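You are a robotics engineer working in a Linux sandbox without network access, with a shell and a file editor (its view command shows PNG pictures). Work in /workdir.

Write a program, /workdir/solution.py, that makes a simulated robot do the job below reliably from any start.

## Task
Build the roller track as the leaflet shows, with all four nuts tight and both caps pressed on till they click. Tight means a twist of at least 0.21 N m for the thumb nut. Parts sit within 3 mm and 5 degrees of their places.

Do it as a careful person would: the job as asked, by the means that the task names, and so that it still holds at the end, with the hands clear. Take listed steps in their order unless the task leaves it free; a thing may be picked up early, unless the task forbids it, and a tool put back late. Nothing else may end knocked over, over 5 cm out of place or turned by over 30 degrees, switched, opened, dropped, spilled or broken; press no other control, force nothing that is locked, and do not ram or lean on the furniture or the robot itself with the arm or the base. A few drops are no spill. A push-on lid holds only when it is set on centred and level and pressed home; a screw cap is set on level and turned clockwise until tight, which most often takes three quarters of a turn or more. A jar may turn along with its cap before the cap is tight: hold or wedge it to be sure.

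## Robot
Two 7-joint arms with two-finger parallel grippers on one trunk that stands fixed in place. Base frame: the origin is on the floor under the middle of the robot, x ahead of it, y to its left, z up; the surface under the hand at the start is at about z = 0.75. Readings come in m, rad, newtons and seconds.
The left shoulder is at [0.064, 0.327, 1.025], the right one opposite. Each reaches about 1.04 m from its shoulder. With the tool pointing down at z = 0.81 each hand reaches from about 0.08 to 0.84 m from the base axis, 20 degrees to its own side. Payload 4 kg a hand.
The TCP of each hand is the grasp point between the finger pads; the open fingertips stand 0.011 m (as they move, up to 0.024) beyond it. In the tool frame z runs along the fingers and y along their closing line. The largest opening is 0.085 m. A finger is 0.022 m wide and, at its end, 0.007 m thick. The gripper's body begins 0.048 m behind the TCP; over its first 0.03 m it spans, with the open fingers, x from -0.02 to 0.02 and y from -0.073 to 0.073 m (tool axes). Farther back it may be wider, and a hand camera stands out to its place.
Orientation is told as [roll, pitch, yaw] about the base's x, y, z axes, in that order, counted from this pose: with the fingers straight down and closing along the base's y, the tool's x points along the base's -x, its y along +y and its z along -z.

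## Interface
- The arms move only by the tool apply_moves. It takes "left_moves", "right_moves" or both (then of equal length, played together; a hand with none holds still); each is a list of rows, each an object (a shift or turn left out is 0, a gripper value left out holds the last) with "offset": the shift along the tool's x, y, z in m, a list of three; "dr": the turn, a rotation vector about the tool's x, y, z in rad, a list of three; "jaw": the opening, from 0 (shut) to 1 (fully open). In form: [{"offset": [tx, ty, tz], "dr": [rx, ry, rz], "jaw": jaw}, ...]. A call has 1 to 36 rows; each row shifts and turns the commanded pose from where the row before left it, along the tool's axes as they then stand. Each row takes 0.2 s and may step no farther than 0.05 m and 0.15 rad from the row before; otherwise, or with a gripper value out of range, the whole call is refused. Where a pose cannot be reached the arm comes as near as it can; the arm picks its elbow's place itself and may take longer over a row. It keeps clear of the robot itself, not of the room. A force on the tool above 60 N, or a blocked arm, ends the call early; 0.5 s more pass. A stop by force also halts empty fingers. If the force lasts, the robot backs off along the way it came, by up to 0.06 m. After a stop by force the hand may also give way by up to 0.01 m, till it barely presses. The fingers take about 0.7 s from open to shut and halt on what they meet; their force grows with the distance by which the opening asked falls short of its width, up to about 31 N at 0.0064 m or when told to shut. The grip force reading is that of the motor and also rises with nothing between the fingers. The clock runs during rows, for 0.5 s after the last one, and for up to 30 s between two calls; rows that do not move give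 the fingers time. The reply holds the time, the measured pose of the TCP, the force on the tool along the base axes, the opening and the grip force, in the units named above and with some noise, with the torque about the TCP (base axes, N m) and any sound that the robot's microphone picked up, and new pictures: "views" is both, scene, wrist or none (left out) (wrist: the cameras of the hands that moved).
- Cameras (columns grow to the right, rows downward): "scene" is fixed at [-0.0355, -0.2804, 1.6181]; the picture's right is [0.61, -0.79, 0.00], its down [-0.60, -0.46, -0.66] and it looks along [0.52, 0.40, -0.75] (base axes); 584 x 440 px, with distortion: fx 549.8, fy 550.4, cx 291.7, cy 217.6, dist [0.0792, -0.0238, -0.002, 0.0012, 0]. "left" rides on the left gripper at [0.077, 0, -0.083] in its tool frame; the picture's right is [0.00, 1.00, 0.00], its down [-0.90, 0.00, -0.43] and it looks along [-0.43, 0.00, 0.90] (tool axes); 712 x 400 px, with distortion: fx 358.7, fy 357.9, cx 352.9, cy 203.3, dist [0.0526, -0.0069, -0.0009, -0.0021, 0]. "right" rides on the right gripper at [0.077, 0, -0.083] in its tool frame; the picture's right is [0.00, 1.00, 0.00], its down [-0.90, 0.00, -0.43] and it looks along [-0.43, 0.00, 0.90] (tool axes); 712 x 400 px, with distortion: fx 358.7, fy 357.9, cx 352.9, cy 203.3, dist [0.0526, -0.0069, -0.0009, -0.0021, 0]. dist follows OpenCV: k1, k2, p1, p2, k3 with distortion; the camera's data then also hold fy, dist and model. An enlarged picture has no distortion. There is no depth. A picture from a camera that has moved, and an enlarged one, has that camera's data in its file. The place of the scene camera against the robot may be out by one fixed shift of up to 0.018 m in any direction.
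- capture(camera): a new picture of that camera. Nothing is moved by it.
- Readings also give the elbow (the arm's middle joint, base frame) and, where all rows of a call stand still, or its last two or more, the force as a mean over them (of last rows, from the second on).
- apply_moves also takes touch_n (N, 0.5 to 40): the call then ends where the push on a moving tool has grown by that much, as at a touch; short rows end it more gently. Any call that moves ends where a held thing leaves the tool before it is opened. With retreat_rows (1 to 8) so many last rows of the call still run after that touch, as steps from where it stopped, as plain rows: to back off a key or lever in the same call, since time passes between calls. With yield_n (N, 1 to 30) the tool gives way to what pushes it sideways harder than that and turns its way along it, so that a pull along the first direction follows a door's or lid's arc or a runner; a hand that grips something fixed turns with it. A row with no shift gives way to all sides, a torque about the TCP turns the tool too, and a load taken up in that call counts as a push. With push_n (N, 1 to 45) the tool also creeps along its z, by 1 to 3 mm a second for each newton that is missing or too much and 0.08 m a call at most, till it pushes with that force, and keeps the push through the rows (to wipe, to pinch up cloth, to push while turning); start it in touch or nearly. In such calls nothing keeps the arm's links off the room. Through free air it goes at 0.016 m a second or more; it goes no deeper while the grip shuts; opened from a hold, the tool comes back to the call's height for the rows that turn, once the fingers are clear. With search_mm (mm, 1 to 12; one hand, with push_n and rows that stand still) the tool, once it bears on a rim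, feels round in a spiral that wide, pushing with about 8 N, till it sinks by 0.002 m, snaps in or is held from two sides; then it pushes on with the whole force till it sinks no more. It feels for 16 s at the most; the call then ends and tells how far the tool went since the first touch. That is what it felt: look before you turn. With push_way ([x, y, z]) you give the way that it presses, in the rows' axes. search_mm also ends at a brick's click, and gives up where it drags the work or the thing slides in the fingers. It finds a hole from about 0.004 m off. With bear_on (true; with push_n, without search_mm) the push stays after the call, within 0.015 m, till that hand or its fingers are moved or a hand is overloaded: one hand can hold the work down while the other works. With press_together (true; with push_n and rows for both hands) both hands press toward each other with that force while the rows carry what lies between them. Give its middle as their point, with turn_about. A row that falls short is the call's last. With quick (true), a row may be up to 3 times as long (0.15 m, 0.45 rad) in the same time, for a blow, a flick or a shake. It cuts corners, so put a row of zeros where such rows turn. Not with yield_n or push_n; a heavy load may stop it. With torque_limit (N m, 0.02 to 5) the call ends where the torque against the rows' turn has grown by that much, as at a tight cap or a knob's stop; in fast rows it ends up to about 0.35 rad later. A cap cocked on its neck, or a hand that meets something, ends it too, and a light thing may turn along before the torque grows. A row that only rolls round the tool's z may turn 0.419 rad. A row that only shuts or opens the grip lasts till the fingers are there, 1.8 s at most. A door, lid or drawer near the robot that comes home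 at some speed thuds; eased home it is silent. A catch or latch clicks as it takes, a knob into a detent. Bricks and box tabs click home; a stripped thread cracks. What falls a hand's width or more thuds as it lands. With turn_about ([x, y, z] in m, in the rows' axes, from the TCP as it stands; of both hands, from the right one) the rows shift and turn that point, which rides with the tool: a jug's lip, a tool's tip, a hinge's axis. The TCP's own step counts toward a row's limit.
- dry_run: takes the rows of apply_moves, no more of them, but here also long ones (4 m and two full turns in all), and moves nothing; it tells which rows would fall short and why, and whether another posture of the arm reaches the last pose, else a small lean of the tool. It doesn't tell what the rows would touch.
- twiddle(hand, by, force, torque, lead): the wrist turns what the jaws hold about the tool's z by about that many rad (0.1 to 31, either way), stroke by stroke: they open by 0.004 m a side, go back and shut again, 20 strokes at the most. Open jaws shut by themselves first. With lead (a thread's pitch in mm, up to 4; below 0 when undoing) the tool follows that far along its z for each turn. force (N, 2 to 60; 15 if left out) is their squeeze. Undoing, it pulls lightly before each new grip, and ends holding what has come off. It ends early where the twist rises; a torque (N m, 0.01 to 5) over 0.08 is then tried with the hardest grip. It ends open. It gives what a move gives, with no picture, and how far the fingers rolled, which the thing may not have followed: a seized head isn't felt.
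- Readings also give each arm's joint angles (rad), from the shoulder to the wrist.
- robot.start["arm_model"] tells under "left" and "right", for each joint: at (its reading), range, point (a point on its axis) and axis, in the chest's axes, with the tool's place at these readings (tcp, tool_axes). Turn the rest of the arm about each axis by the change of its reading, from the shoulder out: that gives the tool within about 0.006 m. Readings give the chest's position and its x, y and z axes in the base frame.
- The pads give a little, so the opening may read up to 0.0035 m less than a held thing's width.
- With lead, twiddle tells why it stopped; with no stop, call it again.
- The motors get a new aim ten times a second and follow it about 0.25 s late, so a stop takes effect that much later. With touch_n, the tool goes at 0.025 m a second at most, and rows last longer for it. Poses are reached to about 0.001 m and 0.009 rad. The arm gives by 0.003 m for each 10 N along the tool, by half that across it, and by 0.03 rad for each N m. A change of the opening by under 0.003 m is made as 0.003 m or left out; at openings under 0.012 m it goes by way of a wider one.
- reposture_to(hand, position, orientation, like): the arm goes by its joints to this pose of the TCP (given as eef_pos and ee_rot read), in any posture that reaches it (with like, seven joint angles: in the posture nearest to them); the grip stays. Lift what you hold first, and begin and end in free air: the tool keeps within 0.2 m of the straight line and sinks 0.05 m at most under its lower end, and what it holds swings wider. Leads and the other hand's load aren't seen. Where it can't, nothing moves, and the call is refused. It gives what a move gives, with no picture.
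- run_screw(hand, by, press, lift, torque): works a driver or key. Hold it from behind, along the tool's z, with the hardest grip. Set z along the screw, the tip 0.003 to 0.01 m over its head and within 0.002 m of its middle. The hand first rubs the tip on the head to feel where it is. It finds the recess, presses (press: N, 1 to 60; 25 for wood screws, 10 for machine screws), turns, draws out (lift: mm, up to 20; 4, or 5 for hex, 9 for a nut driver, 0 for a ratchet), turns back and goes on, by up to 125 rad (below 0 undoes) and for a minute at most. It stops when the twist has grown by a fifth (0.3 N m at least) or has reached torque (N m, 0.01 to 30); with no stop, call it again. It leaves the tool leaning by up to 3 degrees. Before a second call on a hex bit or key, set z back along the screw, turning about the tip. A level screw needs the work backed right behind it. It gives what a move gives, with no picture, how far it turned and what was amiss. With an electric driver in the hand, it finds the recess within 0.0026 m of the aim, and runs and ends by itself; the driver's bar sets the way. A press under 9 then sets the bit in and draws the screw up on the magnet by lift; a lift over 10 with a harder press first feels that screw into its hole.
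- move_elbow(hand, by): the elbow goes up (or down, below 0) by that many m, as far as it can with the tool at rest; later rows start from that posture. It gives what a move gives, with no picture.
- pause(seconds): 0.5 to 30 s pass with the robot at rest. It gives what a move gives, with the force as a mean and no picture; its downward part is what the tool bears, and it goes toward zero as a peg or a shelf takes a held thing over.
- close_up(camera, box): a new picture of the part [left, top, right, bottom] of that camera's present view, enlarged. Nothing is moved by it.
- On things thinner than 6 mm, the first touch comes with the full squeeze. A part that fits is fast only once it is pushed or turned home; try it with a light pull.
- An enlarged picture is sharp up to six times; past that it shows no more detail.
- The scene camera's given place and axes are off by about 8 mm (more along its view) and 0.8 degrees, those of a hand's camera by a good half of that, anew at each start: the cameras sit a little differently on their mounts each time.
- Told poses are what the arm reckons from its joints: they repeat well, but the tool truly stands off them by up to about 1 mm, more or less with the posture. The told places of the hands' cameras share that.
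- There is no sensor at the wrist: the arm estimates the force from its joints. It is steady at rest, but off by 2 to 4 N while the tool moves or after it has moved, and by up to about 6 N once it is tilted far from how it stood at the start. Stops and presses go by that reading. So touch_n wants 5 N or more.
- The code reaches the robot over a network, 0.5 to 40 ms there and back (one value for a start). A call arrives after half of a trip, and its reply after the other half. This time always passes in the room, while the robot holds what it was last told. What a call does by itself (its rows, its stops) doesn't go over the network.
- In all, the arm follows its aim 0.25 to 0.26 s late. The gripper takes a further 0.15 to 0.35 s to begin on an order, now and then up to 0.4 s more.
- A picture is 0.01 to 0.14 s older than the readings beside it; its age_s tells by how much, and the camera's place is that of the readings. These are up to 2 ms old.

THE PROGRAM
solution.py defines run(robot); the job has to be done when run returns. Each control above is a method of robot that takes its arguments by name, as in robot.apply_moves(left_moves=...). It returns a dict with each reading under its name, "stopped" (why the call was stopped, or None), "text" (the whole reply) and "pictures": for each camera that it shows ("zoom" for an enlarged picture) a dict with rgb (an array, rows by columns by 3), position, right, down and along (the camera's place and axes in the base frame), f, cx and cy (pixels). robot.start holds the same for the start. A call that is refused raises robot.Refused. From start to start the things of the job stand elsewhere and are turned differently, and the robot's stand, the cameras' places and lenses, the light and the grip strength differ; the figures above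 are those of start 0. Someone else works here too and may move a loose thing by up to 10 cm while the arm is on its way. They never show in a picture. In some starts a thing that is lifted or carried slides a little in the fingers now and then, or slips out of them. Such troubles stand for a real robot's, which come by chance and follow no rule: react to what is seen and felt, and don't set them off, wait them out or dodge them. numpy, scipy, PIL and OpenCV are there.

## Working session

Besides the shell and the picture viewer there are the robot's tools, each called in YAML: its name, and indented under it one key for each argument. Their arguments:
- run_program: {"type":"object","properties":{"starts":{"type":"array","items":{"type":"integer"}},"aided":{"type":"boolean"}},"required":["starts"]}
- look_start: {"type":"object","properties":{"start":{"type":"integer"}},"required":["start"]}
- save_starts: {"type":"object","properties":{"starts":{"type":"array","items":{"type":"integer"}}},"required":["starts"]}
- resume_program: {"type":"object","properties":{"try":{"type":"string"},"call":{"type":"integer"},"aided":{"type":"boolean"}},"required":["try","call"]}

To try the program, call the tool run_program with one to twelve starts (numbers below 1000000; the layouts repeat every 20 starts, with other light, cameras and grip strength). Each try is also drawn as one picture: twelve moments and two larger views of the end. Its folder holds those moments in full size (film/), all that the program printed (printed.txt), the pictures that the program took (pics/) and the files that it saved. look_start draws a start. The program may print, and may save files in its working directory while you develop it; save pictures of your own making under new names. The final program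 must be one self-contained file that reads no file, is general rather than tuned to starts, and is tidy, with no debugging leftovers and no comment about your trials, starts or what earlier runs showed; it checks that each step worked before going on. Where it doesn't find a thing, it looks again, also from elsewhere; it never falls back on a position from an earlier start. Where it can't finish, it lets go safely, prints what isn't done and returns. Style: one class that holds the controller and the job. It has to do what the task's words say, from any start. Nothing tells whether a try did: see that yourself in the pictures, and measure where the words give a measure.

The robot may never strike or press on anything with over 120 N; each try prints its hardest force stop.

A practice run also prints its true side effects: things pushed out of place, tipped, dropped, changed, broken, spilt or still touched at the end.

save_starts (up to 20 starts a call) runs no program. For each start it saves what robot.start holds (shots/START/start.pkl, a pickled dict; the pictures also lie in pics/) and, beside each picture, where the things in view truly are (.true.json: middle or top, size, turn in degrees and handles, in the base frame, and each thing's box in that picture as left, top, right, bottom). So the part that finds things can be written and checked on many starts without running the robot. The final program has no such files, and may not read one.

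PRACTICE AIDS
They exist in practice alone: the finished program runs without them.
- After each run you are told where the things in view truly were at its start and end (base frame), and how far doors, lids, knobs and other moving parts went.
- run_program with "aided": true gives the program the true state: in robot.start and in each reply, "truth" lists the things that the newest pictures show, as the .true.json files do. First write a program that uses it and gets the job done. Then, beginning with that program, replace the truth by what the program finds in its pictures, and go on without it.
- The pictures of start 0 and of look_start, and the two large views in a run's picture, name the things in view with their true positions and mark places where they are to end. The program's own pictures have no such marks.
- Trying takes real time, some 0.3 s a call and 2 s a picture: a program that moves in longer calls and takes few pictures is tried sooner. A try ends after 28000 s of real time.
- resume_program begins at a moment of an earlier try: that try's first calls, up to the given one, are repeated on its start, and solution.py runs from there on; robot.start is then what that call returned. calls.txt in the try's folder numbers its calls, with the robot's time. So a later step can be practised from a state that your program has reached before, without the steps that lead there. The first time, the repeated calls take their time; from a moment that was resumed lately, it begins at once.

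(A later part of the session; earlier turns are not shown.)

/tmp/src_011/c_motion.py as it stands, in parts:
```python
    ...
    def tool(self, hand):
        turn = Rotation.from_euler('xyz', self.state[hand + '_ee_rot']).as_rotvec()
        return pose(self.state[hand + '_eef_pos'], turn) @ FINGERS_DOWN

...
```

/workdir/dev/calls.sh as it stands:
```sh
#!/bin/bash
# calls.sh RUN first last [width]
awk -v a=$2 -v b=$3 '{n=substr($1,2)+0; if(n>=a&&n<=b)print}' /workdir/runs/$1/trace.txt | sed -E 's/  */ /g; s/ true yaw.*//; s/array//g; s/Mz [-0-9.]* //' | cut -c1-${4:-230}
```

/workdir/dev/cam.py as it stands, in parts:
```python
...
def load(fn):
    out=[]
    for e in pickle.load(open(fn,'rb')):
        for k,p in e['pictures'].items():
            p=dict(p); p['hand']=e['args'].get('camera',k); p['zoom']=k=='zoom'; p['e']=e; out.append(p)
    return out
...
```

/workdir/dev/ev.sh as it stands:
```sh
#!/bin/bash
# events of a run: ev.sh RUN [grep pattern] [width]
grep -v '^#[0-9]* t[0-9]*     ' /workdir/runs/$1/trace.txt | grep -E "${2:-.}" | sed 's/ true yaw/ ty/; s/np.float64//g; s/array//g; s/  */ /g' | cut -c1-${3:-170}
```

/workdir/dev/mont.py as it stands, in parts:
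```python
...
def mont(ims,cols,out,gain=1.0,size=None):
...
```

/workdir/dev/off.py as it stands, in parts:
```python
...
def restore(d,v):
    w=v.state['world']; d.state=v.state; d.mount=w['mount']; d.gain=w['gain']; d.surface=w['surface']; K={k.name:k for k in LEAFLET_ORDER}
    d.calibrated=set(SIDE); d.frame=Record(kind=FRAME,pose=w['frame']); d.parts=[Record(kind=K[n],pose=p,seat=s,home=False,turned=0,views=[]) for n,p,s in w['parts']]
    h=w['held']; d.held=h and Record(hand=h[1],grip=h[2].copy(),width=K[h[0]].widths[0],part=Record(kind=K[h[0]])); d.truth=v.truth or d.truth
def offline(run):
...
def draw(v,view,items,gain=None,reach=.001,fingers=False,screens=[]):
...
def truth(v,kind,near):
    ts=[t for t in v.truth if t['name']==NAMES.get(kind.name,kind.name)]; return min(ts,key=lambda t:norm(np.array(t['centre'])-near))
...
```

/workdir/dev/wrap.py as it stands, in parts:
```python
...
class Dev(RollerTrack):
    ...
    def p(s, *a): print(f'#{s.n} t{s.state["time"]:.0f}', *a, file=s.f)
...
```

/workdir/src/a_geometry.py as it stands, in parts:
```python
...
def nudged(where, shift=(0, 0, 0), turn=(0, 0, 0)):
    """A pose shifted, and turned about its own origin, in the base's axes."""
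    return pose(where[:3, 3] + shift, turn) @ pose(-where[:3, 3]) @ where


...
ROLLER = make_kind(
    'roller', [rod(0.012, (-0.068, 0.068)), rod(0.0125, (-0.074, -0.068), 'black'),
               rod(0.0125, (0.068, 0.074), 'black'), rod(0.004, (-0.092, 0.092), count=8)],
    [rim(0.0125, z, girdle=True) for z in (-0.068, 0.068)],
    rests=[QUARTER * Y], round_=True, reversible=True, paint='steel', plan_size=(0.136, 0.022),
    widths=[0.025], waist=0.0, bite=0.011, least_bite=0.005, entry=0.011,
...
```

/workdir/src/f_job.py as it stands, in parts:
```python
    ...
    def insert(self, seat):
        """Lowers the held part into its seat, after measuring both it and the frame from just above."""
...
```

View /tmp/a.png

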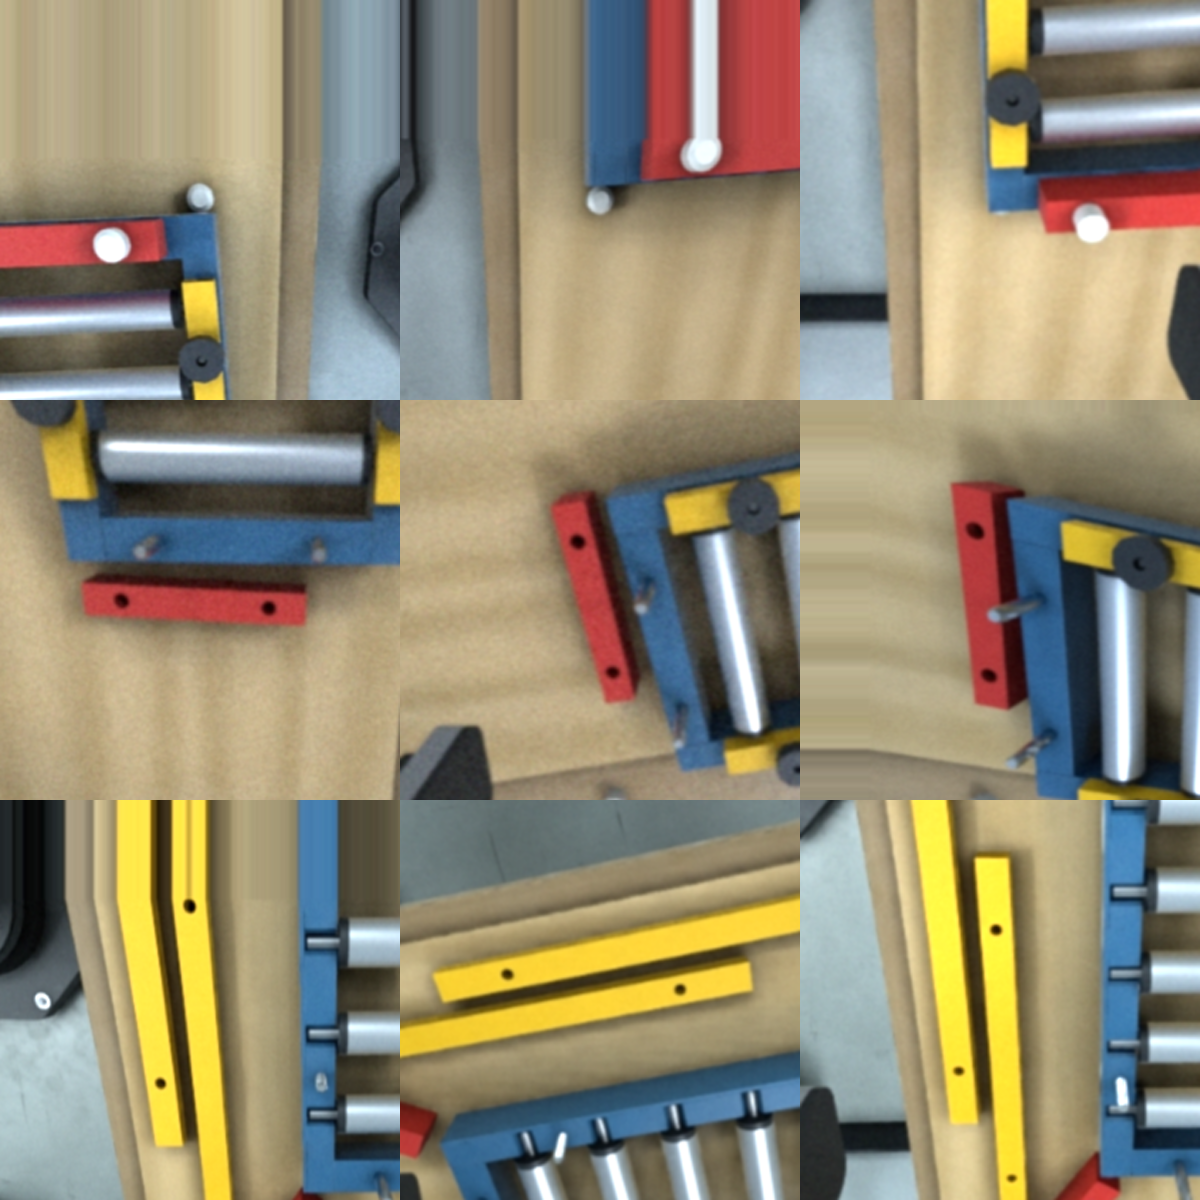

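```bash
cd /workdir; cat runs/012_start26/printed.txt; dev/ev.sh 012_start26 'inhand|track|TROUBLE|confirm|plan roller' 200 | head -48
```

```text
At 161 s: the roller does not go into its seat.
At 250 s: the roller does not go into its seat.
At 330 s: the roller does not go into its seat.
At 371 s: there is no way to grip the roller as it lies.
At 616 s: the left hand did not get where it was going (stopped in row 5 (left hand): the held thing left the tool; the commanded pose is now the measured one).
At 1639 s: the frame is not where it was.
Not done: 2 of 2 caps.
sim 1649.7 real 2816 calls 594
#47 t77 plan roller {} 0.3s ('left', 0.77, 'pick', ([ 89., -10., 0.]), 'place', ([-179., -15., -10.]), 'grip', ([-0. , 0. , 12.6]))
#50 t96 plan roller {} 0.1s ('left', 0.76, 'pick', ([ 90., -10., 0.]), 'place', ([-179., -15., -10.]), 'grip', ([-0. , -0. , 12.6]))
#57 t107 inhand sup [0.58 0.59 0.59 0.59 0.59 0.49 0.49] [-1.2 -0. 0.1] [ 0. -0. -0.] roller [ 0.7093 -0.1354 0.8143] z[-1. 0.01 -0. ] x[-0.002 -0.262] err [0.3 0.6 2.3] ty -90.0 tilt 90
#58 t107 track sup 0.87 [-0. -0.4 0. ] yaw -3.7 err [ 0.5 -0.5 -1.1] ty -90.0 tilt 0
#63 t113 track sup 0.94 [ 0.6 0.1 -0. ] yaw -3.1 err [ 1.1 -0.4 -1.1] ty -90.0 tilt 0
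#64 t113 confirm True sup 0.74 [ 0.5 -0.9 1.3] roller [ 0.7112 -0.1363 0.7917] z[ 1. -0.01 -0. ] x[-0.003 -0. ] err [ 1.2 -0.3 -0.3] ty -90.0 tilt 90
#64 t113 plan roller {} 0.1s ('left', 0.59, 'pick', ([-90., 10., 0.]), 'place', ([-179., -15., -10.]), 'grip', ([-0. , 0. , 12.6]))
#67 t118 plan roller {} 0.0s ('left', 0.47, 'pick', ([-90., 10., -0.]), 'place', ([-179., -15., -10.]), 'grip', ([-0. , -0. , 12.6]))
#74 t130 inhand sup [0.65 0.65 0.65 0.65 0.65 0.64 0.64] [0.4 0.2 0.1] [-0. -0. 1.] roller [ 0.7111 -0.0873 0.8143] z[ 1. -0. 0.] x[-0.002 0.257] err [ 0.1 -0.3 -0.7] ty -90.0 tilt 90
#75 t130 track sup 0.88 [-0. -0.7 0. ] yaw -5.2 err [ 1.1 -1.1 -1.1] ty -90.0 tilt 0
#80 t136 track sup 0.90 [-0.4 0.7 0. ] yaw -2.9 err [ 0.7 -0.4 -1.1] ty -90.0 tilt 0
#81 t136 confirm True sup 0.78 [ 1.5 -0.5 1.4] roller [ 0.712 -0.0859 0.7919] z[ 1. -0.01 -0. ] x[-0.004 -0. ] err [ 1. 0.1 -0.1] ty -90.0 tilt 90
#81 t136 plan roller {} 0.1s ('left', 1.46, 'pick', ([-88., 10., -15.]), 'place', ([180., -0., -10.]), 'grip', ([-0.7, 0. , 16.8]))
#84 t141 plan roller {} 0.1s ('left', 1.29, 'pick', ([-89., 10., -15.]), 'place', ([180., -0., -10.]), 'grip', ([-0.7, -0. , 16.5]))
#91 t152 inhand sup [0.65 0.65 0.65 0.65 0.65 0.62 0.62] [-0.2 -0. 0. ] [-0. 0. 0.] roller [ 0.7102 -0.0358 0.813 ] z[ 1. -0.01 -0. ] x[0.002 0.005] err [-0.8 0.2 1. ] ty 69.0 tilt 96
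#92 t152 track sup 0.87 [-0.1 1.5 0. ] yaw -3.1 err [ 0.6 1.1 -1.1] ty -90.0 tilt 0
#95 t155 inhand sup [0.58 0.58 0.58 0.58 0.58 0.66 0.57] [ 6.2 0.2 -0. ] [-0. -0. 0.] roller [ 0.7172 -0.0338 0.815 ] z[ 1. -0. 0.01] x[-0.005 -0.004] err [5.2 0.2 2. ] ty 87.0 tilt 91
#96 t155 track sup 0.88 [ 0.3 -0.4 -0. ] yaw -3.5 err [ 0.9 0.7 -1.1] ty -90.0 tilt 0
#99 t159 inhand sup [0.64 0.54 0.54 0.65 0.65 0.65 0.65] [ 0.5 -0.2 -0. ] [ 0. 0. -0.] roller [ 0.7066 -0.0352 0.8113] z[ 1. 0. -0.01] x[ 0.007 -0.004] err [ 5.6 -0.2 1.3] ty 99.0 tilt 87
#100 t159 track sup 0.84 [-0.7 1.1 0. ] yaw -2.7 err [ 0.2 1.8 -1.1] ty -90.0 tilt 0
#101 t161 TROUBLE the roller does not go into its seat
#130 t208 plan roller {} 0.0s ('left', 1.1, 'pick', ([ 89., -15., -15.]), 'place', ([180., -0., -10.]), 'grip', ([-0. , -0. , 12.6]))
#133 t229 plan roller {} 0.0s ('left', 1.03, 'pick', ([ 89., -14., -15.]), 'place', ([180., -0., -10.]), 'grip', ([-0. , -0. , 12.6]))
#140 t240 inhand sup [0.61 0.61 0.61 0.61 0.61 0.56 0.56] [-1.2 0.1 0.1] [-0. -0. 0.] roller [ 0.7088 -0.0364 0.8135] z[ 1. -0. -0.] x[0.002 0.002] err [-0.2 -0.4 3.5] ty -86.0 tilt 89
#141 t240 track sup 0.86 [0.2 1. 0. ] yaw -1.4 err [ 0.3 1.1 -1.1] ty -90.0 tilt 0
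#144 t244 inhand sup [0.53 0.51 0.51 0.51 0.51 0.6 0.6 ] [ 0.4 -0. 0.1] [ 0. -0. -0.] roller [ 0.711 -0.0334 0.8149] z[ 1. -0. -0.] x[ 0.001 -0.005] err [-0. -0.4 2.9] ty -92.0 tilt 90
#145 t244 track sup 0.87 [-0. 0.2 0. ] yaw -1.5 err [ 0.2 1.3 -1.1] ty -90.0 tilt 0
#148 t247 inhand sup [0.55 0.55 0.55 0.55 0.55 0.55 0.55] [-0.3 0.1 0.1] [-0. -0. 0.] roller [ 0.7096 -0.0316 0.8121] z[ 1. -0. -0.01] x[ 0.007 -0.002] err [-0.4 0.4 3.1] ty -93.0 tilt 91
#149 t247 track sup 0.85 [-0.3 -0.1 0. ] yaw -0.9 err [-0. 1.2 -1.1] ty -90.0 tilt 0
#150 t250 TROUBLE the roller does not go into its seat
#179 t290 plan roller {} 0.0s ('left', 0.46, 'pick', ([ 89., -10., 0.]), 'place', ([180., -0., -10.]), 'grip', ([-0. , 0. , 12.6]))
#182 t312 plan roller {} 0.0s ('left', 0.41, 'pick', ([ 90., -10., 0.]), 'place', ([180., -0., -10.]), 'grip', ([-0. , 0. , 12.6]))
#189 t323 inhand sup [0.57 0.53 0.57 0.57 0.57 0.66 0.66] [ 5.4 0.3 -0. ] [-0. 0. 1.] roller [ 0.7161 -0.0352 0.8153] z[-1. 0.01 -0. ] x[-0. -0.007] err [ 5.1 -0.2 1.3] ty 91.0 tilt 90
#190 t323 track sup 0.82 [-0. 1. 0.] yaw -2.2 err [ 0.3 1. -1.1] ty -90.0 tilt 0
#193 t326 inhand sup [0.5 0.48 0.48 0.5 0.49 0.5 0.5 ] [ 0.1 0. -0. ] [-0. 0. 0.] roller [ 0.7082 -0.0351 0.8133] z[-1. 0.01 0. ] x[-0.005 0.002] err [ 5.2 -0.1 1.3] ty 103.0 tilt 90
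#194 t326 track sup 0.82 [-0.1 -0.3 -0. ] yaw -1.5 err [ 0.2 0.7 -1.1] ty -90.0 tilt 0
#197 t328 inhand sup [0.33 0.43 0.43 0.51 0.52 0.56 0.56] [-0.6 -0. 0. ] [ 0. -0. -0.] roller [ 0.7087 -0.0332 0.8129] z[-1. -0. -0.] x[0.004 0.005] err [ 4.7 -0.2 0.9] ty 160.0 tilt 95
#198 t328 track sup 0.83 [0.1 0.5 0. ] yaw -1.5 err [ 0.2 1.2 -1.1] ty -90.0 tilt 0
#199 t330 TROUBLE the roller does not go into its seat
#228 t371 plan roller {} 0.1s None
#228 t371 plan roller {'final': False} 0.4s None
#228 t371 plan roller {'final': False} 0.4s None
#228 t371 plan roller {'final': False} 0.3s None
#228 t371 TROUBLE there is no way to grip the roller as it lies
#250 t418 plan roller {} 0.0s ('left', 1.11, 'pick', ([ 89., -15., -15.]), 'place', ([180., -0., -10.]), 'grip', ([-0. , 0. , 12.6]))
#253 t440 plan roller {} 0.0s ('left', 1.02, 'pick', ([ 89., -14., -15.]), 'place', ([180., -0., -10.]), 'grip', ([-0. , -0. , 12.6]))
#260 t452 inhand sup [0.64 0.63 0.63 0.63 0.63 0.66 0.66] [0.3 0.1 0.1] [-0. 0. 0.] roller [ 0.7099 -0.0364 0.813 ] z[-1. -0. -0.] x[ 0.001 -0.007] err [ 0.9 -0.4 -1. ] ty -57.0 tilt 89
#261 t452 track sup 0.81 [0.3 0.9 0. ] yaw -0.8 err [ 0.4 0.8 -1.1] ty -90.0 tilt 0
```

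```bash
cd /workdir; dev/calls.sh 012_start26 84 103 190 | grep -v 'inhand\|track\|plan'; dev/calls.sh 012_start26 137 150 190| grep -v 'inhand\|track\|plan'; dev/calls.sh 012_start26 189 199 190| grep -v 'inhand\|track\|plan'; dev/calls.sh 012_start26 261 264 190| grep -v 'inhand\|track\|plan'
```

```text
#84 t141 identify sup 0.81 last 0.79 spill 0.02 roller [0.7915 0.2744 0.7731] z[0. 1. 0.] x[0. 0.] err [ 1.5 -0.6 -0.9]
#85 t143 apply l [0.7803 0.2719 0.8151] [ 0.26 0.17 -1.53] F [-2.5, -1.0, 1.8] w 0.0357 q [ 0.3 1. 0.2 0.9 0. 0.9 -1.8] 
#86 t144 apply l [0.787 0.2725 0.7886] [ 0.27 0.16 -1.52] F [-2.5, 0.4, 1.4] w 0.0357 q [ 0.3 1.1 0.2 0.9 0. 0.9 -1.8] 
#87 t146 apply l [0.7868 0.2724 0.7886] [ 0.27 0.16 -1.52] F [-3.3, 0.2, 1.5] w 0.0248 q [ 0.3 1.1 0.2 0.9 0. 0.9 -1.8] 
#88 t147 apply l [0.7824 0.2726 0.8082] [ 0.27 0.16 -1.52] F [-3.3, 1.0, -3.0] w 0.0248 q [ 0.3 1.1 0.2 1. 0. 0.9 -1.8] 
#89 t151 apply l [ 0.7034 -0.0329 0.8998] [-0. 0.17 3.14] F [-2.7, -0.5, -1.3] w 0.0248 q [ 0.5 1.1 -0.1 0.4 0.2 1.4 -0.6] 
#90 t152 apply l [ 0.7085 -0.0357 0.8293] [0. 0.17 3.13] F [-1.1, -2.4, -1.8] w 0.0248 q [ 0.5 1.2 -0.1 0.6 0.2 1.3 -0.6] 
#93 t154 apply l [ 0.7087 -0.0348 0.8121] [-0. 0.17 3.14] F [-3.7, -2.0, -1.2] w 0.0248 q [ 0.5 1.2 -0.1 0.6 0.2 1.2 -0.6] stopped in row 8 (left hand): the force on the tool changed by as m
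#94 t155 apply l [ 0.7093 -0.0337 0.8302] [-0. 0.18 3.14] F [-2.4, -0.3, 0.6] w 0.0248 q [ 0.5 1.2 -0.1 0.6 0.2 1.3 -0.6] 
#97 t158 apply l [ 0.7051 -0.0339 0.8136] [0. 0.18 3.14] F [-0.5, 0.5, -1.0] w 0.0248 q [ 0.5 1.2 -0.1 0.6 0.2 1.2 -0.6] stopped in row 9 (left hand): the force on the tool changed by as muc
#98 t159 apply l [ 0.6984 -0.0353 0.8265] [-0. 0.16 -3.14] F [-3.0, 0.7, -0.7] w 0.0248 q [ 0.5 1.2 -0.1 0.6 0.2 1.2 -0.6] 
#101 t161 apply l [ 0.7043 -0.0331 0.817 ] [0.01 0.18 3.13] F [-2.3, -2.6, 0.3] w 0.0248 q [ 0.5 1.2 -0.1 0.6 0.2 1.2 -0.6] stopped in row 8 (left hand): the force on the tool changed by as 
#101 t161 TROUBLE the roller does not go into its seat
#102 t162 pause r [ 0.4002 -0.4999 1.03 ] [ 0. -0. -1.57] F [1.6, -0.7, -0.4] w 0.0853 q [-0.9 0.2 -0.6 1.7 0.1 1.3 1.9] 
#103 t166 apply l [0.786 0.2668 0.9016] [ 0.26 0.17 -1.53] F [-3.8, -0.5, -1.5] w 0.0248 q [ 0.3 1. 0.3 0.8 -0. 1.2 -1.7] 
#137 t235 apply l [0.783 0.2716 0.8119] [-0.27 0.24 1.53] F [-2.8, -0.6, -2.1] w 0.0244 q [-0.2 1.1 -0.6 1. 0.3 0.9 1.4] 
#138 t239 apply l [ 0.7045 -0.0317 0.9012] [0. 0.17 3.14] F [-1.5, 1.9, -3.0] w 0.0248 q [ 0.5 1.1 -0.1 0.4 0.2 1.4 -0.6] 
#139 t240 apply l [ 0.7084 -0.0363 0.8261] [0. 0.17 3.14] F [-1.2, -0.3, -0.9] w 0.0248 q [ 0.5 1.2 -0.1 0.6 0.2 1.3 -0.6] 
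#142 t242 apply l [ 0.7096 -0.0345 0.8083] [0.01 0.18 3.14] F [-0.8, -3.9, -0.2] w 0.0248 q [ 0.5 1.2 -0.1 0.6 0.2 1.2 -0.6] stopped in row 8 (left hand): the force on the tool changed by as
#143 t244 apply l [ 0.7101 -0.0334 0.8275] [-0. 0.17 3.14] F [-1.6, -1.5, -2.2] w 0.0248 q [ 0.5 1.2 -0.1 0.6 0.2 1.3 -0.6] 
#146 t247 apply l [ 0.7093 -0.0347 0.8081] [-0. 0.18 3.14] F [-1.3, -1.6, -1.1] w 0.0248 q [ 0.5 1.2 -0.1 0.6 0.2 1.2 -0.6] stopped in row 9 (left hand): the force on the tool changed by as 
#147 t247 apply l [ 0.7091 -0.0314 0.8249] [-0. 0.17 -3.14] F [-2.0, 0.2, -0.6] w 0.0248 q [ 0.5 1.2 -0.1 0.6 0.2 1.3 -0.6] 
#150 t250 apply l [ 0.7096 -0.0352 0.8081] [ 0. 0.18 -3.14] F [-3.9, -0.2, 2.0] w 0.0248 q [ 0.5 1.2 -0.1 0.6 0.2 1.2 -0.6] stopped in row 8 (left hand): the force on the tool changed by as 
#150 t250 TROUBLE the roller does not go into its seat
#191 t325 apply l [ 0.7043 -0.033 0.8141] [-0. 0.18 -3.14] F [1.1, -0.1, -0.4] w 0.0244 q [ 0.5 1.2 -0.1 0.6 0.2 1.2 -0.6] stopped in row 6 (left hand): the force on the tool changed by as m
#192 t326 apply l [ 0.7007 -0.0347 0.8246] [-0. 0.17 3.14] F [-1.7, -1.2, -2.4] w 0.0244 q [ 0.5 1.2 -0.1 0.6 0.2 1.2 -0.6] 
#195 t328 apply l [ 0.7039 -0.0347 0.8129] [ 0.01 0.17 -3.14] F [-3.3, -0.4, -0.1] w 0.0244 q [ 0.5 1.2 -0.1 0.6 0.2 1.2 -0.6] stopped in row 7 (left hand): the force on the tool changed by 
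#196 t328 apply l [ 0.7017 -0.033 0.8243] [-0. 0.18 -3.14] F [-2.2, -1.9, -1.8] w 0.0244 q [ 0.5 1.2 -0.1 0.6 0.2 1.2 -0.6] 
#199 t330 apply l [ 0.7039 -0.0347 0.8132] [-0. 0.17 3.14] F [-1.5, -2.3, 0.9] w 0.0244 q [ 0.5 1.2 -0.1 0.6 0.2 1.2 -0.6] stopped in row 7 (left hand): the force on the tool changed by as m
#199 t330 TROUBLE the roller does not go into its seat
#262 t455 apply l [ 0.7082 -0.0343 0.8041] [ 0. 0.17 -3.14] F [-1.2, -2.9, 0.1] w 0.0244 q [ 0.5 1.2 -0. 0.6 0.1 1.2 -0.6] stopped in row 8 (left hand): the force on the tool changed by as m
#263 t456 apply l [ 0.7084 -0.0338 0.8037] [ 0. 0.17 -3.14] F [-0.7, -0.8, -0.5] w 0.0357 q [ 0.5 1.2 -0. 0.6 0.1 1.2 -0.6] 
#264 t457 apply l [ 0.7085 -0.0339 0.8293] [ 0. 0.17 -3.14] F [-2.6, -1.7, 1.2] w 0.0357 q [ 0.5 1.2 -0. 0.6 0.1 1.3 -0.6] 
```

```bash
cd /workdir; cat > /tmp/w2.py <<'EOF'
exec(open('/workdir/dev/off.py').read())
d,V=offline('012_start26'); N={v.n:v for v in V}; ims=[]
for n in (74,140,189):
    v=N[n]; restore(d,v); T=v.tool@d.held.grip; t=truth(v,ROLLER,T[:3,3]); print(n,T[:3,3],t['centre'])
    T2=T.copy(); T2[:3,3]=t['centre']
    ims.append(draw(d,v,[(ROLLER,T2)]))
    T2=nudged(T2,v.tool[:3,0]*.0054); ims.append(draw(d,v,[(ROLLER,T2)]))
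mont(ims,2,'/tmp/a.png')
EOF
python3 /tmp/w2.py; cat dev/mont.py
```

```text
74 [ 0.7107 -0.0871  0.8143] [0.711, -0.087, 0.815]
140 [ 0.71   -0.0363  0.8138] [0.709, -0.036, 0.81]
189 [ 0.7108 -0.0349  0.8144] [0.711, -0.035, 0.814]
import sys,cv2,numpy as np
def mont(ims,cols,out,gain=1.0,size=None):
    if size is None: size=(max(i.shape[1] for i in ims),max(i.shape[0] for i in ims))
    o=[]
    for i in ims:
        s=min(size[0]/i.shape[1],size[1]/i.shape[0])
        if abs(s-1)>.02: i=cv2.resize(i,None,fx=s,fy=s,interpolation=cv2.INTER_AREA if s<1 else cv2.INTER_CUBIC)
        c=np.zeros((size[1],size[0],3),'uint8'); i=i[:size[1],:size[0]]; c[:i.shape[0],:i.shape[1]]=i; o.append(c)
    while len(o)%cols: o.append(np.zeros_like(o[0]))
    g=np.vstack([np.hstack(o[k:k+cols]) for k in range(0,len(o),cols)])
    cv2.imwrite(out,np.clip(g*gain,0,255).astype('uint8'))
if __name__=='__main__':
    cols=int(sys.argv[1]); gain=float(sys.argv[2]); ims=[]
    for f in sys.argv[3:]:
        i=cv2.imread(f); cv2.putText(i,f.split('/')[-1][:-4],(3,14),0,.5,(0,255,0),1); ims.append(i)
    mont(ims,cols,'/tmp/a.png',gain)
```

View /tmp/a.png

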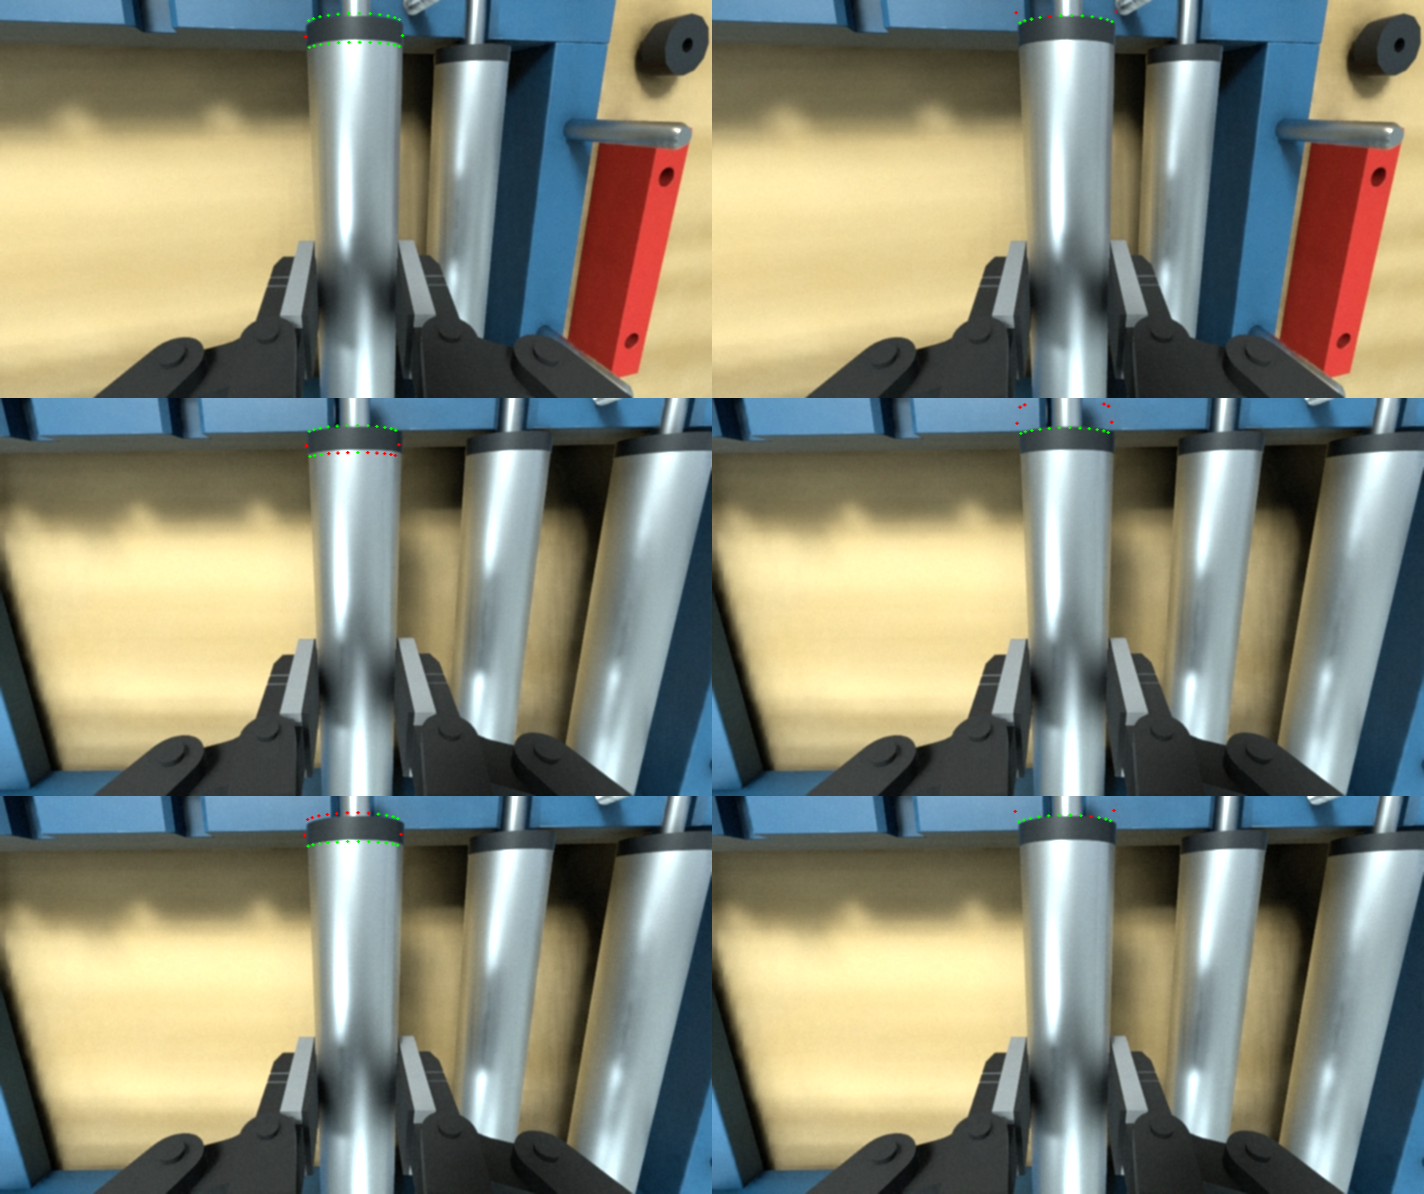

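```bash
cd /workdir; cat runs/012_start39/printed.txt; n=$(grep -m1 -n 'forearm' runs/012_start39/trace.txt | sed -E 's/.*#([0-9]+) .*/\1/'); dev/calls.sh 012_start39 $((n-16)) $((n+16)) 330 | grep -v 'track'
```

```text
At 1283 s: the right hand did not get where it was going (stopped in row 24 (right hand): the arm was blocked (forearm on something outside); the commanded pose is now the measured one).
sim 1417.2 real 2496 calls 485
#387 t1252 apply l [ 0.5806 -0.2697 0.9008] [-0. -0.7 0. ] F [-2.6, -1.2, 1.4] w 0.0155 q [ 1.1 1.1 -0.1 0.7 0.8 1.1 1.8] 
#388 t1253 apply l [ 0.5804 -0.2697 0.8028] [ 0. -0.7 0. ] F [-2.4, 1.3, -0.8] w 0.0155 q [ 1.1 1.2 -0. 0.8 0.8 0.9 1.6] 
#389 t1256 apply l [ 0.5802 -0.2701 0.785 ] [ 0. -0.7 0. ] F [-1.7, -0.3, 2.4] w 0.0155 q [ 1.1 1.2 -0. 0.8 0.8 0.9 1.6] stopped in row 9 (left hand): the force on the tool changed by as much as was asked; the commanded pose now lies on the row's line, as far along as the tool got
#390 t1257 apply l [ 0.5801 -0.2701 0.7849] [ 0. -0.7 0. ] F [-1.2, -0.4, 1.9] w 0.0265 q [ 1.1 1.2 -0. 0.8 0.8 0.9 1.6] 
#391 t1258 apply l [ 0.5813 -0.2697 0.8097] [ 0. -0.7 0. ] F [-2.8, -1.3, -1.4] w 0.0265 q [ 1.1 1.2 -0. 0.8 0.8 1. 1.6] 
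#392 t1259 apply l [ 0.5814 -0.2701 0.8596] [ 0. -0.7 0. ] F [-2.1, 0.5, -1.4] w 0.0605 q [ 1.1 1.2 -0.1 0.7 0.8 1. 1.7] 
#393 t1259 identify sup 0.94 last 0.94 spill 0.00 cap [ 0.5985 -0.2664 0.7652] z[1. 0.01 0. ] x[0. 0.] err [ 1.5 0.6 -0.8]
#393 t1259 plan cap {} 0.0s None
#393 t1259 plan cap {'final': False} 0.0s ('right', 6.07, 'pick', ([-179., -0., 30.]), 'place', ([-75., 58., 16.]), 'grip', ([-4.2, 0. , 24.3]))
#394 t1261 apply l [ 0.581 -0.2695 0.9703] [ 0. -0.7 0. ] F [-1.9, 2.9, 0.7] w 0.0605 q [ 1.1 1.1 -0.1 0.6 0.7 1.2 1.9] 
#395 t1266 repos l [0.3996 0.5001 1.0299] [-0. 0. 1.57] F [-1.1, -0.5, -1.5] w 0.0605 q [-0.9 0.2 -0.6 1.7 0.1 1.3 1.9] 
#396 t1270 apply r [ 0.6075 -0.2659 0.9012] [-0. -0.52 -3.13] F [1.1, -1.1, -0.9] w 0.0468 q [ 0.1 1.2 -0.1 0.4 0.1 2.1 -0.1] 
#397 t1271 apply r [ 0.6138 -0.2671 0.8441] [ 0. -0.52 -3.13] F [1.6, -0.7, -1.9] w 0.0464 q [ 0.1 1.3 -0.1 0.5 0.1 2. -0.1] 
#398 t1271 identify sup 0.80 last 0.72 spill 0.00 cap [ 0.598 -0.266 0.7656] z[ 1. 0.06 -0. ] x[-0. -0.] err [ 1. 1. -0.4]
#398 t1271 plan cap {} 0.0s None
#398 t1271 plan cap {'final': False} 0.0s ('right', 5.67, 'pick', ([-176., -2., 30.]), 'place', ([-75., 58., 16.]), 'grip', ([-4.4, -0. , 23.9]))
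#399 t1273 apply r [ 0.614 -0.2648 0.8116] [ 0. -0.52 -3.08] F [1.5, -1.4, -0.4] w 0.0265 q [ 0.1 1.3 -0.1 0.5 0.1 1.9 -0.1] 
#400 t1275 apply r [ 0.6134 -0.2652 0.7841] [ 0. -0.52 -3.08] F [2.3, -0.6, -0.2] w 0.0265 q [ 0.1 1.3 -0.1 0.5 0.1 1.8 -0.1] 
#401 t1276 apply r [ 0.6134 -0.2652 0.7854] [ 0. -0.52 -3.08] F [3.0, -0.9, -1.1] w 0.0155 q [ 0.1 1.3 -0.1 0.5 0.1 1.8 -0.1] 
#402 t1278 apply r [ 0.6134 -0.2653 0.8044] [ 0. -0.52 -3.08] F [1.8, 0.1, -0.6] w 0.0155 q [ 0.1 1.3 -0.1 0.5 0.1 1.9 -0.1] 
#403 t1283 apply r [ 0.6049 -0.2694 0.9117] [-0.27 0.94 -1.56] F [0.2, -2.3, -2.1] w 0.0155 q [-0.5 1.2 -0.7 0.9 -0.2 1.6 1.8] the right forearm leant on something, up to 42 N | stops so far: 1 | stopped in row 24 (right hand): the arm was blocked (forearm on something outside); the commanded pose is now the measured one
#403 t1283 TROUBLE the right hand did not get where it was going (stopped in row 24 (right hand): the arm was blocked (forearm on something outside); the commanded pose is now the measured one)
#404 t1284 pause r [ 0.6052 -0.2695 0.9114] [-0.26 0.94 -1.56] F [-0.1, -2.4, -1.7] w 0.0155 q [-0.5 1.2 -0.7 0.9 -0.2 1.6 1.8] the right forearm leant on something, up to 14 N | stops so far: 1
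#405 t1289 apply r [ 0.6066 -0.2674 0.8998] [ 0. -0.52 -3.08] F [1.8, -2.0, -0.4] w 0.0155 q [ 0.1 1.2 -0. 0.4 0. 2. -0.1] the right forearm leant on something, up to 7 N | stops so far: 1
#406 t1290 apply r [ 0.6132 -0.2646 0.807 ] [ 0. -0.52 -3.08] F [3.6, -1.2, -0.1] w 0.0155 q [ 0.1 1.3 -0. 0.5 0. 1.9 -0.1] stops so far: 1
#407 t1292 apply r [ 0.6131 -0.2653 0.7852] [ 0. -0.52 -3.08] F [2.7, -1.1, -0.1] w 0.0155 q [ 0.1 1.3 -0. 0.5 0. 1.8 -0. ] stops so far: 1 | stopped in row 11 (right hand): the force on the tool changed by as much as was asked; the commanded pose now lies on the row's line, as far along as the tool got
#408 t1294 apply r [ 0.6131 -0.2652 0.7851] [ 0. -0.52 -3.08] F [3.0, -0.9, -0.6] w 0.0265 q [ 0.1 1.3 -0. 0.5 0. 1.8 -0. ] stops so far: 1
#409 t1295 apply r [ 0.6133 -0.2651 0.8104] [ 0. -0.52 -3.08] F [3.3, -1.7, -2.0] w 0.0265 q [ 0.1 1.3 -0. 0.5 0. 1.9 -0.1] stops so far: 1
#410 t1296 apply r [ 0.6122 -0.2654 0.86 ] [ 0. -0.52 -3.08] F [2.5, 0.0, -1.5] w 0.0605 q [ 0.1 1.2 -0. 0.4 -0. 2. -0.1] stops so far: 1
#411 t1297 apply r [ 0.6122 -0.2653 0.86 ] [ 0. -0.52 -3.08] F [2.5, 0.1, -1.4] w 0.0716 q [ 0.1 1.2 -0. 0.4 -0. 2. -0.1] stops so far: 1
#412 t1298 apply r [ 0.6101 -0.266 0.8854] [ 0. -0.52 -3.08] F [2.6, 0.3, 0.2] w 0.0716 q [ 0.1 1.2 -0. 0.4 -0. 2. -0.1] stops so far: 1
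#413 t1300 apply r [ 0.6011 -0.267 0.9229] [-0. -0.51 -3.09] F [3.6, -0.7, -1.2] w 0.0605 q [ 0.1 1.1 0.1 0.5 -0.1 2.1 -0. ] right hand out of reach, approached as far as the arm can: row 2 (row 2: joint 6 at its end (1 is at the shoulder); short by 0.012 m and 0.017 rad) | stops so far: 1
#414 t1303 apply r [ 0.4197 -0.3405 1.0405] [ 0. 0. -1.57] F [2.7, 0.8, -2.0] w 0.0853 q [-0.3 0.2 -0.3 1.7 0. 1.3 1.6] stops so far: 1
#416 t1305 apply r [ 0.4601 -0.1592 1.0391] [-0. 0. -1.57] F [2.1, -0.8, -2.1] w 0.0853 q [ 0.1 0.3 -0.4 1.5 0.1 1.3 1. ] stops so far: 1
#418 t1307 apply r [0.4606 0.0183 1.0408] [-0. 0. -1.57] F [1.5, -0.3, -1.6] w 0.0853 q [ 0.5 0.6 -0.4 1.1 0.2 1.5 0.7] stops so far: 1
```

```bash
cd /workdir; ls runs/012_start39/film; python3 - <<'EOF'
import cv2,glob,sys
sys.path.insert(0,'/workdir/dev')
from mont import mont
fs=sorted(glob.glob('/workdir/runs/012_start39/film/*.png'))
ims=[cv2.imread(f) for f in (fs[0],fs[-2])]+[cv2.imread('/workdir/shots/19/pics/000_scene.png')]
print([i.shape for i in ims])
mont(ims,2,'/tmp/a.png',size=(640,480))
EOF
python3 -c "
import json
for t in json.load(open('/workdir/shots/19/pics/000_scene.true.json'))['things']: print(t['name'],t['centre'],t.get('size'))" | grep -v 'roller\|nut'
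```

```text
00_0s.png
01_22s.png
02_75s.png
03_112s.png
04_161s.png
05_202s.png
06_298s.png
07_371s.png
08_736s.png
09_976s.png
10_1305s.png
11_1417s.png
[(400, 640, 3), (400, 640, 3), (440, 584, 3)]
track frame [0.61, 0.075, 0.797] [0.33, 0.194, 0.079]
guide rail [0.47, 0.08, 0.765] [0.29, 0.019, 0.014]
guide rail [0.418, 0.08, 0.765] [0.29, 0.019, 0.014]
end stop [0.524, -0.174, 0.773] [0.02, 0.136, 0.03]
peg cap [0.692, -0.201, 0.766] [0.016, 0.016, 0.016]
peg cap [0.593, -0.351, 0.758] [0.016, 0.016, 0.016]
```

View /tmp/a.png

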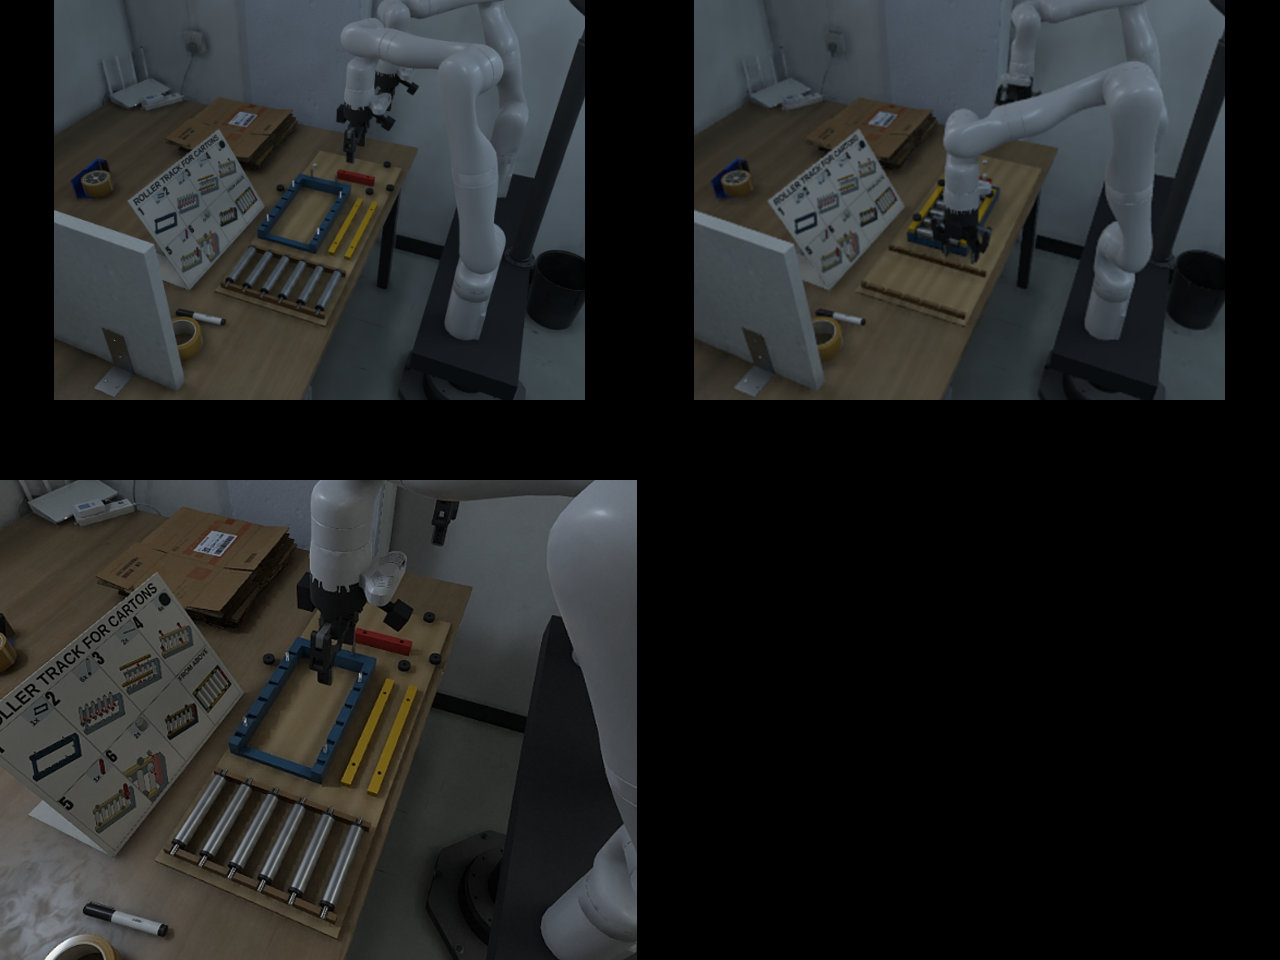

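```bash
cd /workdir; python3 - <<'EOF'
import cv2,sys,json,numpy as np,pickle
sys.path.insert(0,'/workdir/dev')
from mont import mont
ims=[]
for s in (19,0,4,11,14,2):
    st=pickle.load(open(f'shots/{s}/start.pkl','rb')); p=st['pictures']['scene']; im=np.clip(np.array(p['rgb'])[...,::-1]*1.7,0,255).astype('uint8').copy()
    R=np.array([p['right'],p['down'],p['along']]); K=np.array([[p['f'],0,p['cx']],[0,p['fy'],p['cy']],[0,0,1]])
    def pr(P): return cv2.projectPoints((np.array(P,float)-p['position'])@R.T,np.zeros(3),np.zeros(3),K,np.array(p['dist']))[0][:,0]
    for y,c in ((-.5,(0,255,0)),(-.6,(0,255,255)),(-.7,(0,128,255)),(-.8,(0,0,255))):
        for z,xs in ((0,(.1,.7)),(.75,(.45,1.3))):
            cv2.polylines(im,[pr([[x,y,z] for x in np.linspace(*xs,9)]).astype('i4')],False,c,1)
    f=[t for t in json.load(open(f'shots/{s}/pics/000_scene.true.json'))['things'] if 'frame' in t['name']][0]['centre']
    cv2.putText(im,f'{s} {f[:2]} cam {np.round(p["position"],2)}',(3,14),0,.5,(0,255,0),1); ims.append(im)
mont(ims,3,'/tmp/a.png')
EOF
```

```text
(no output)
```

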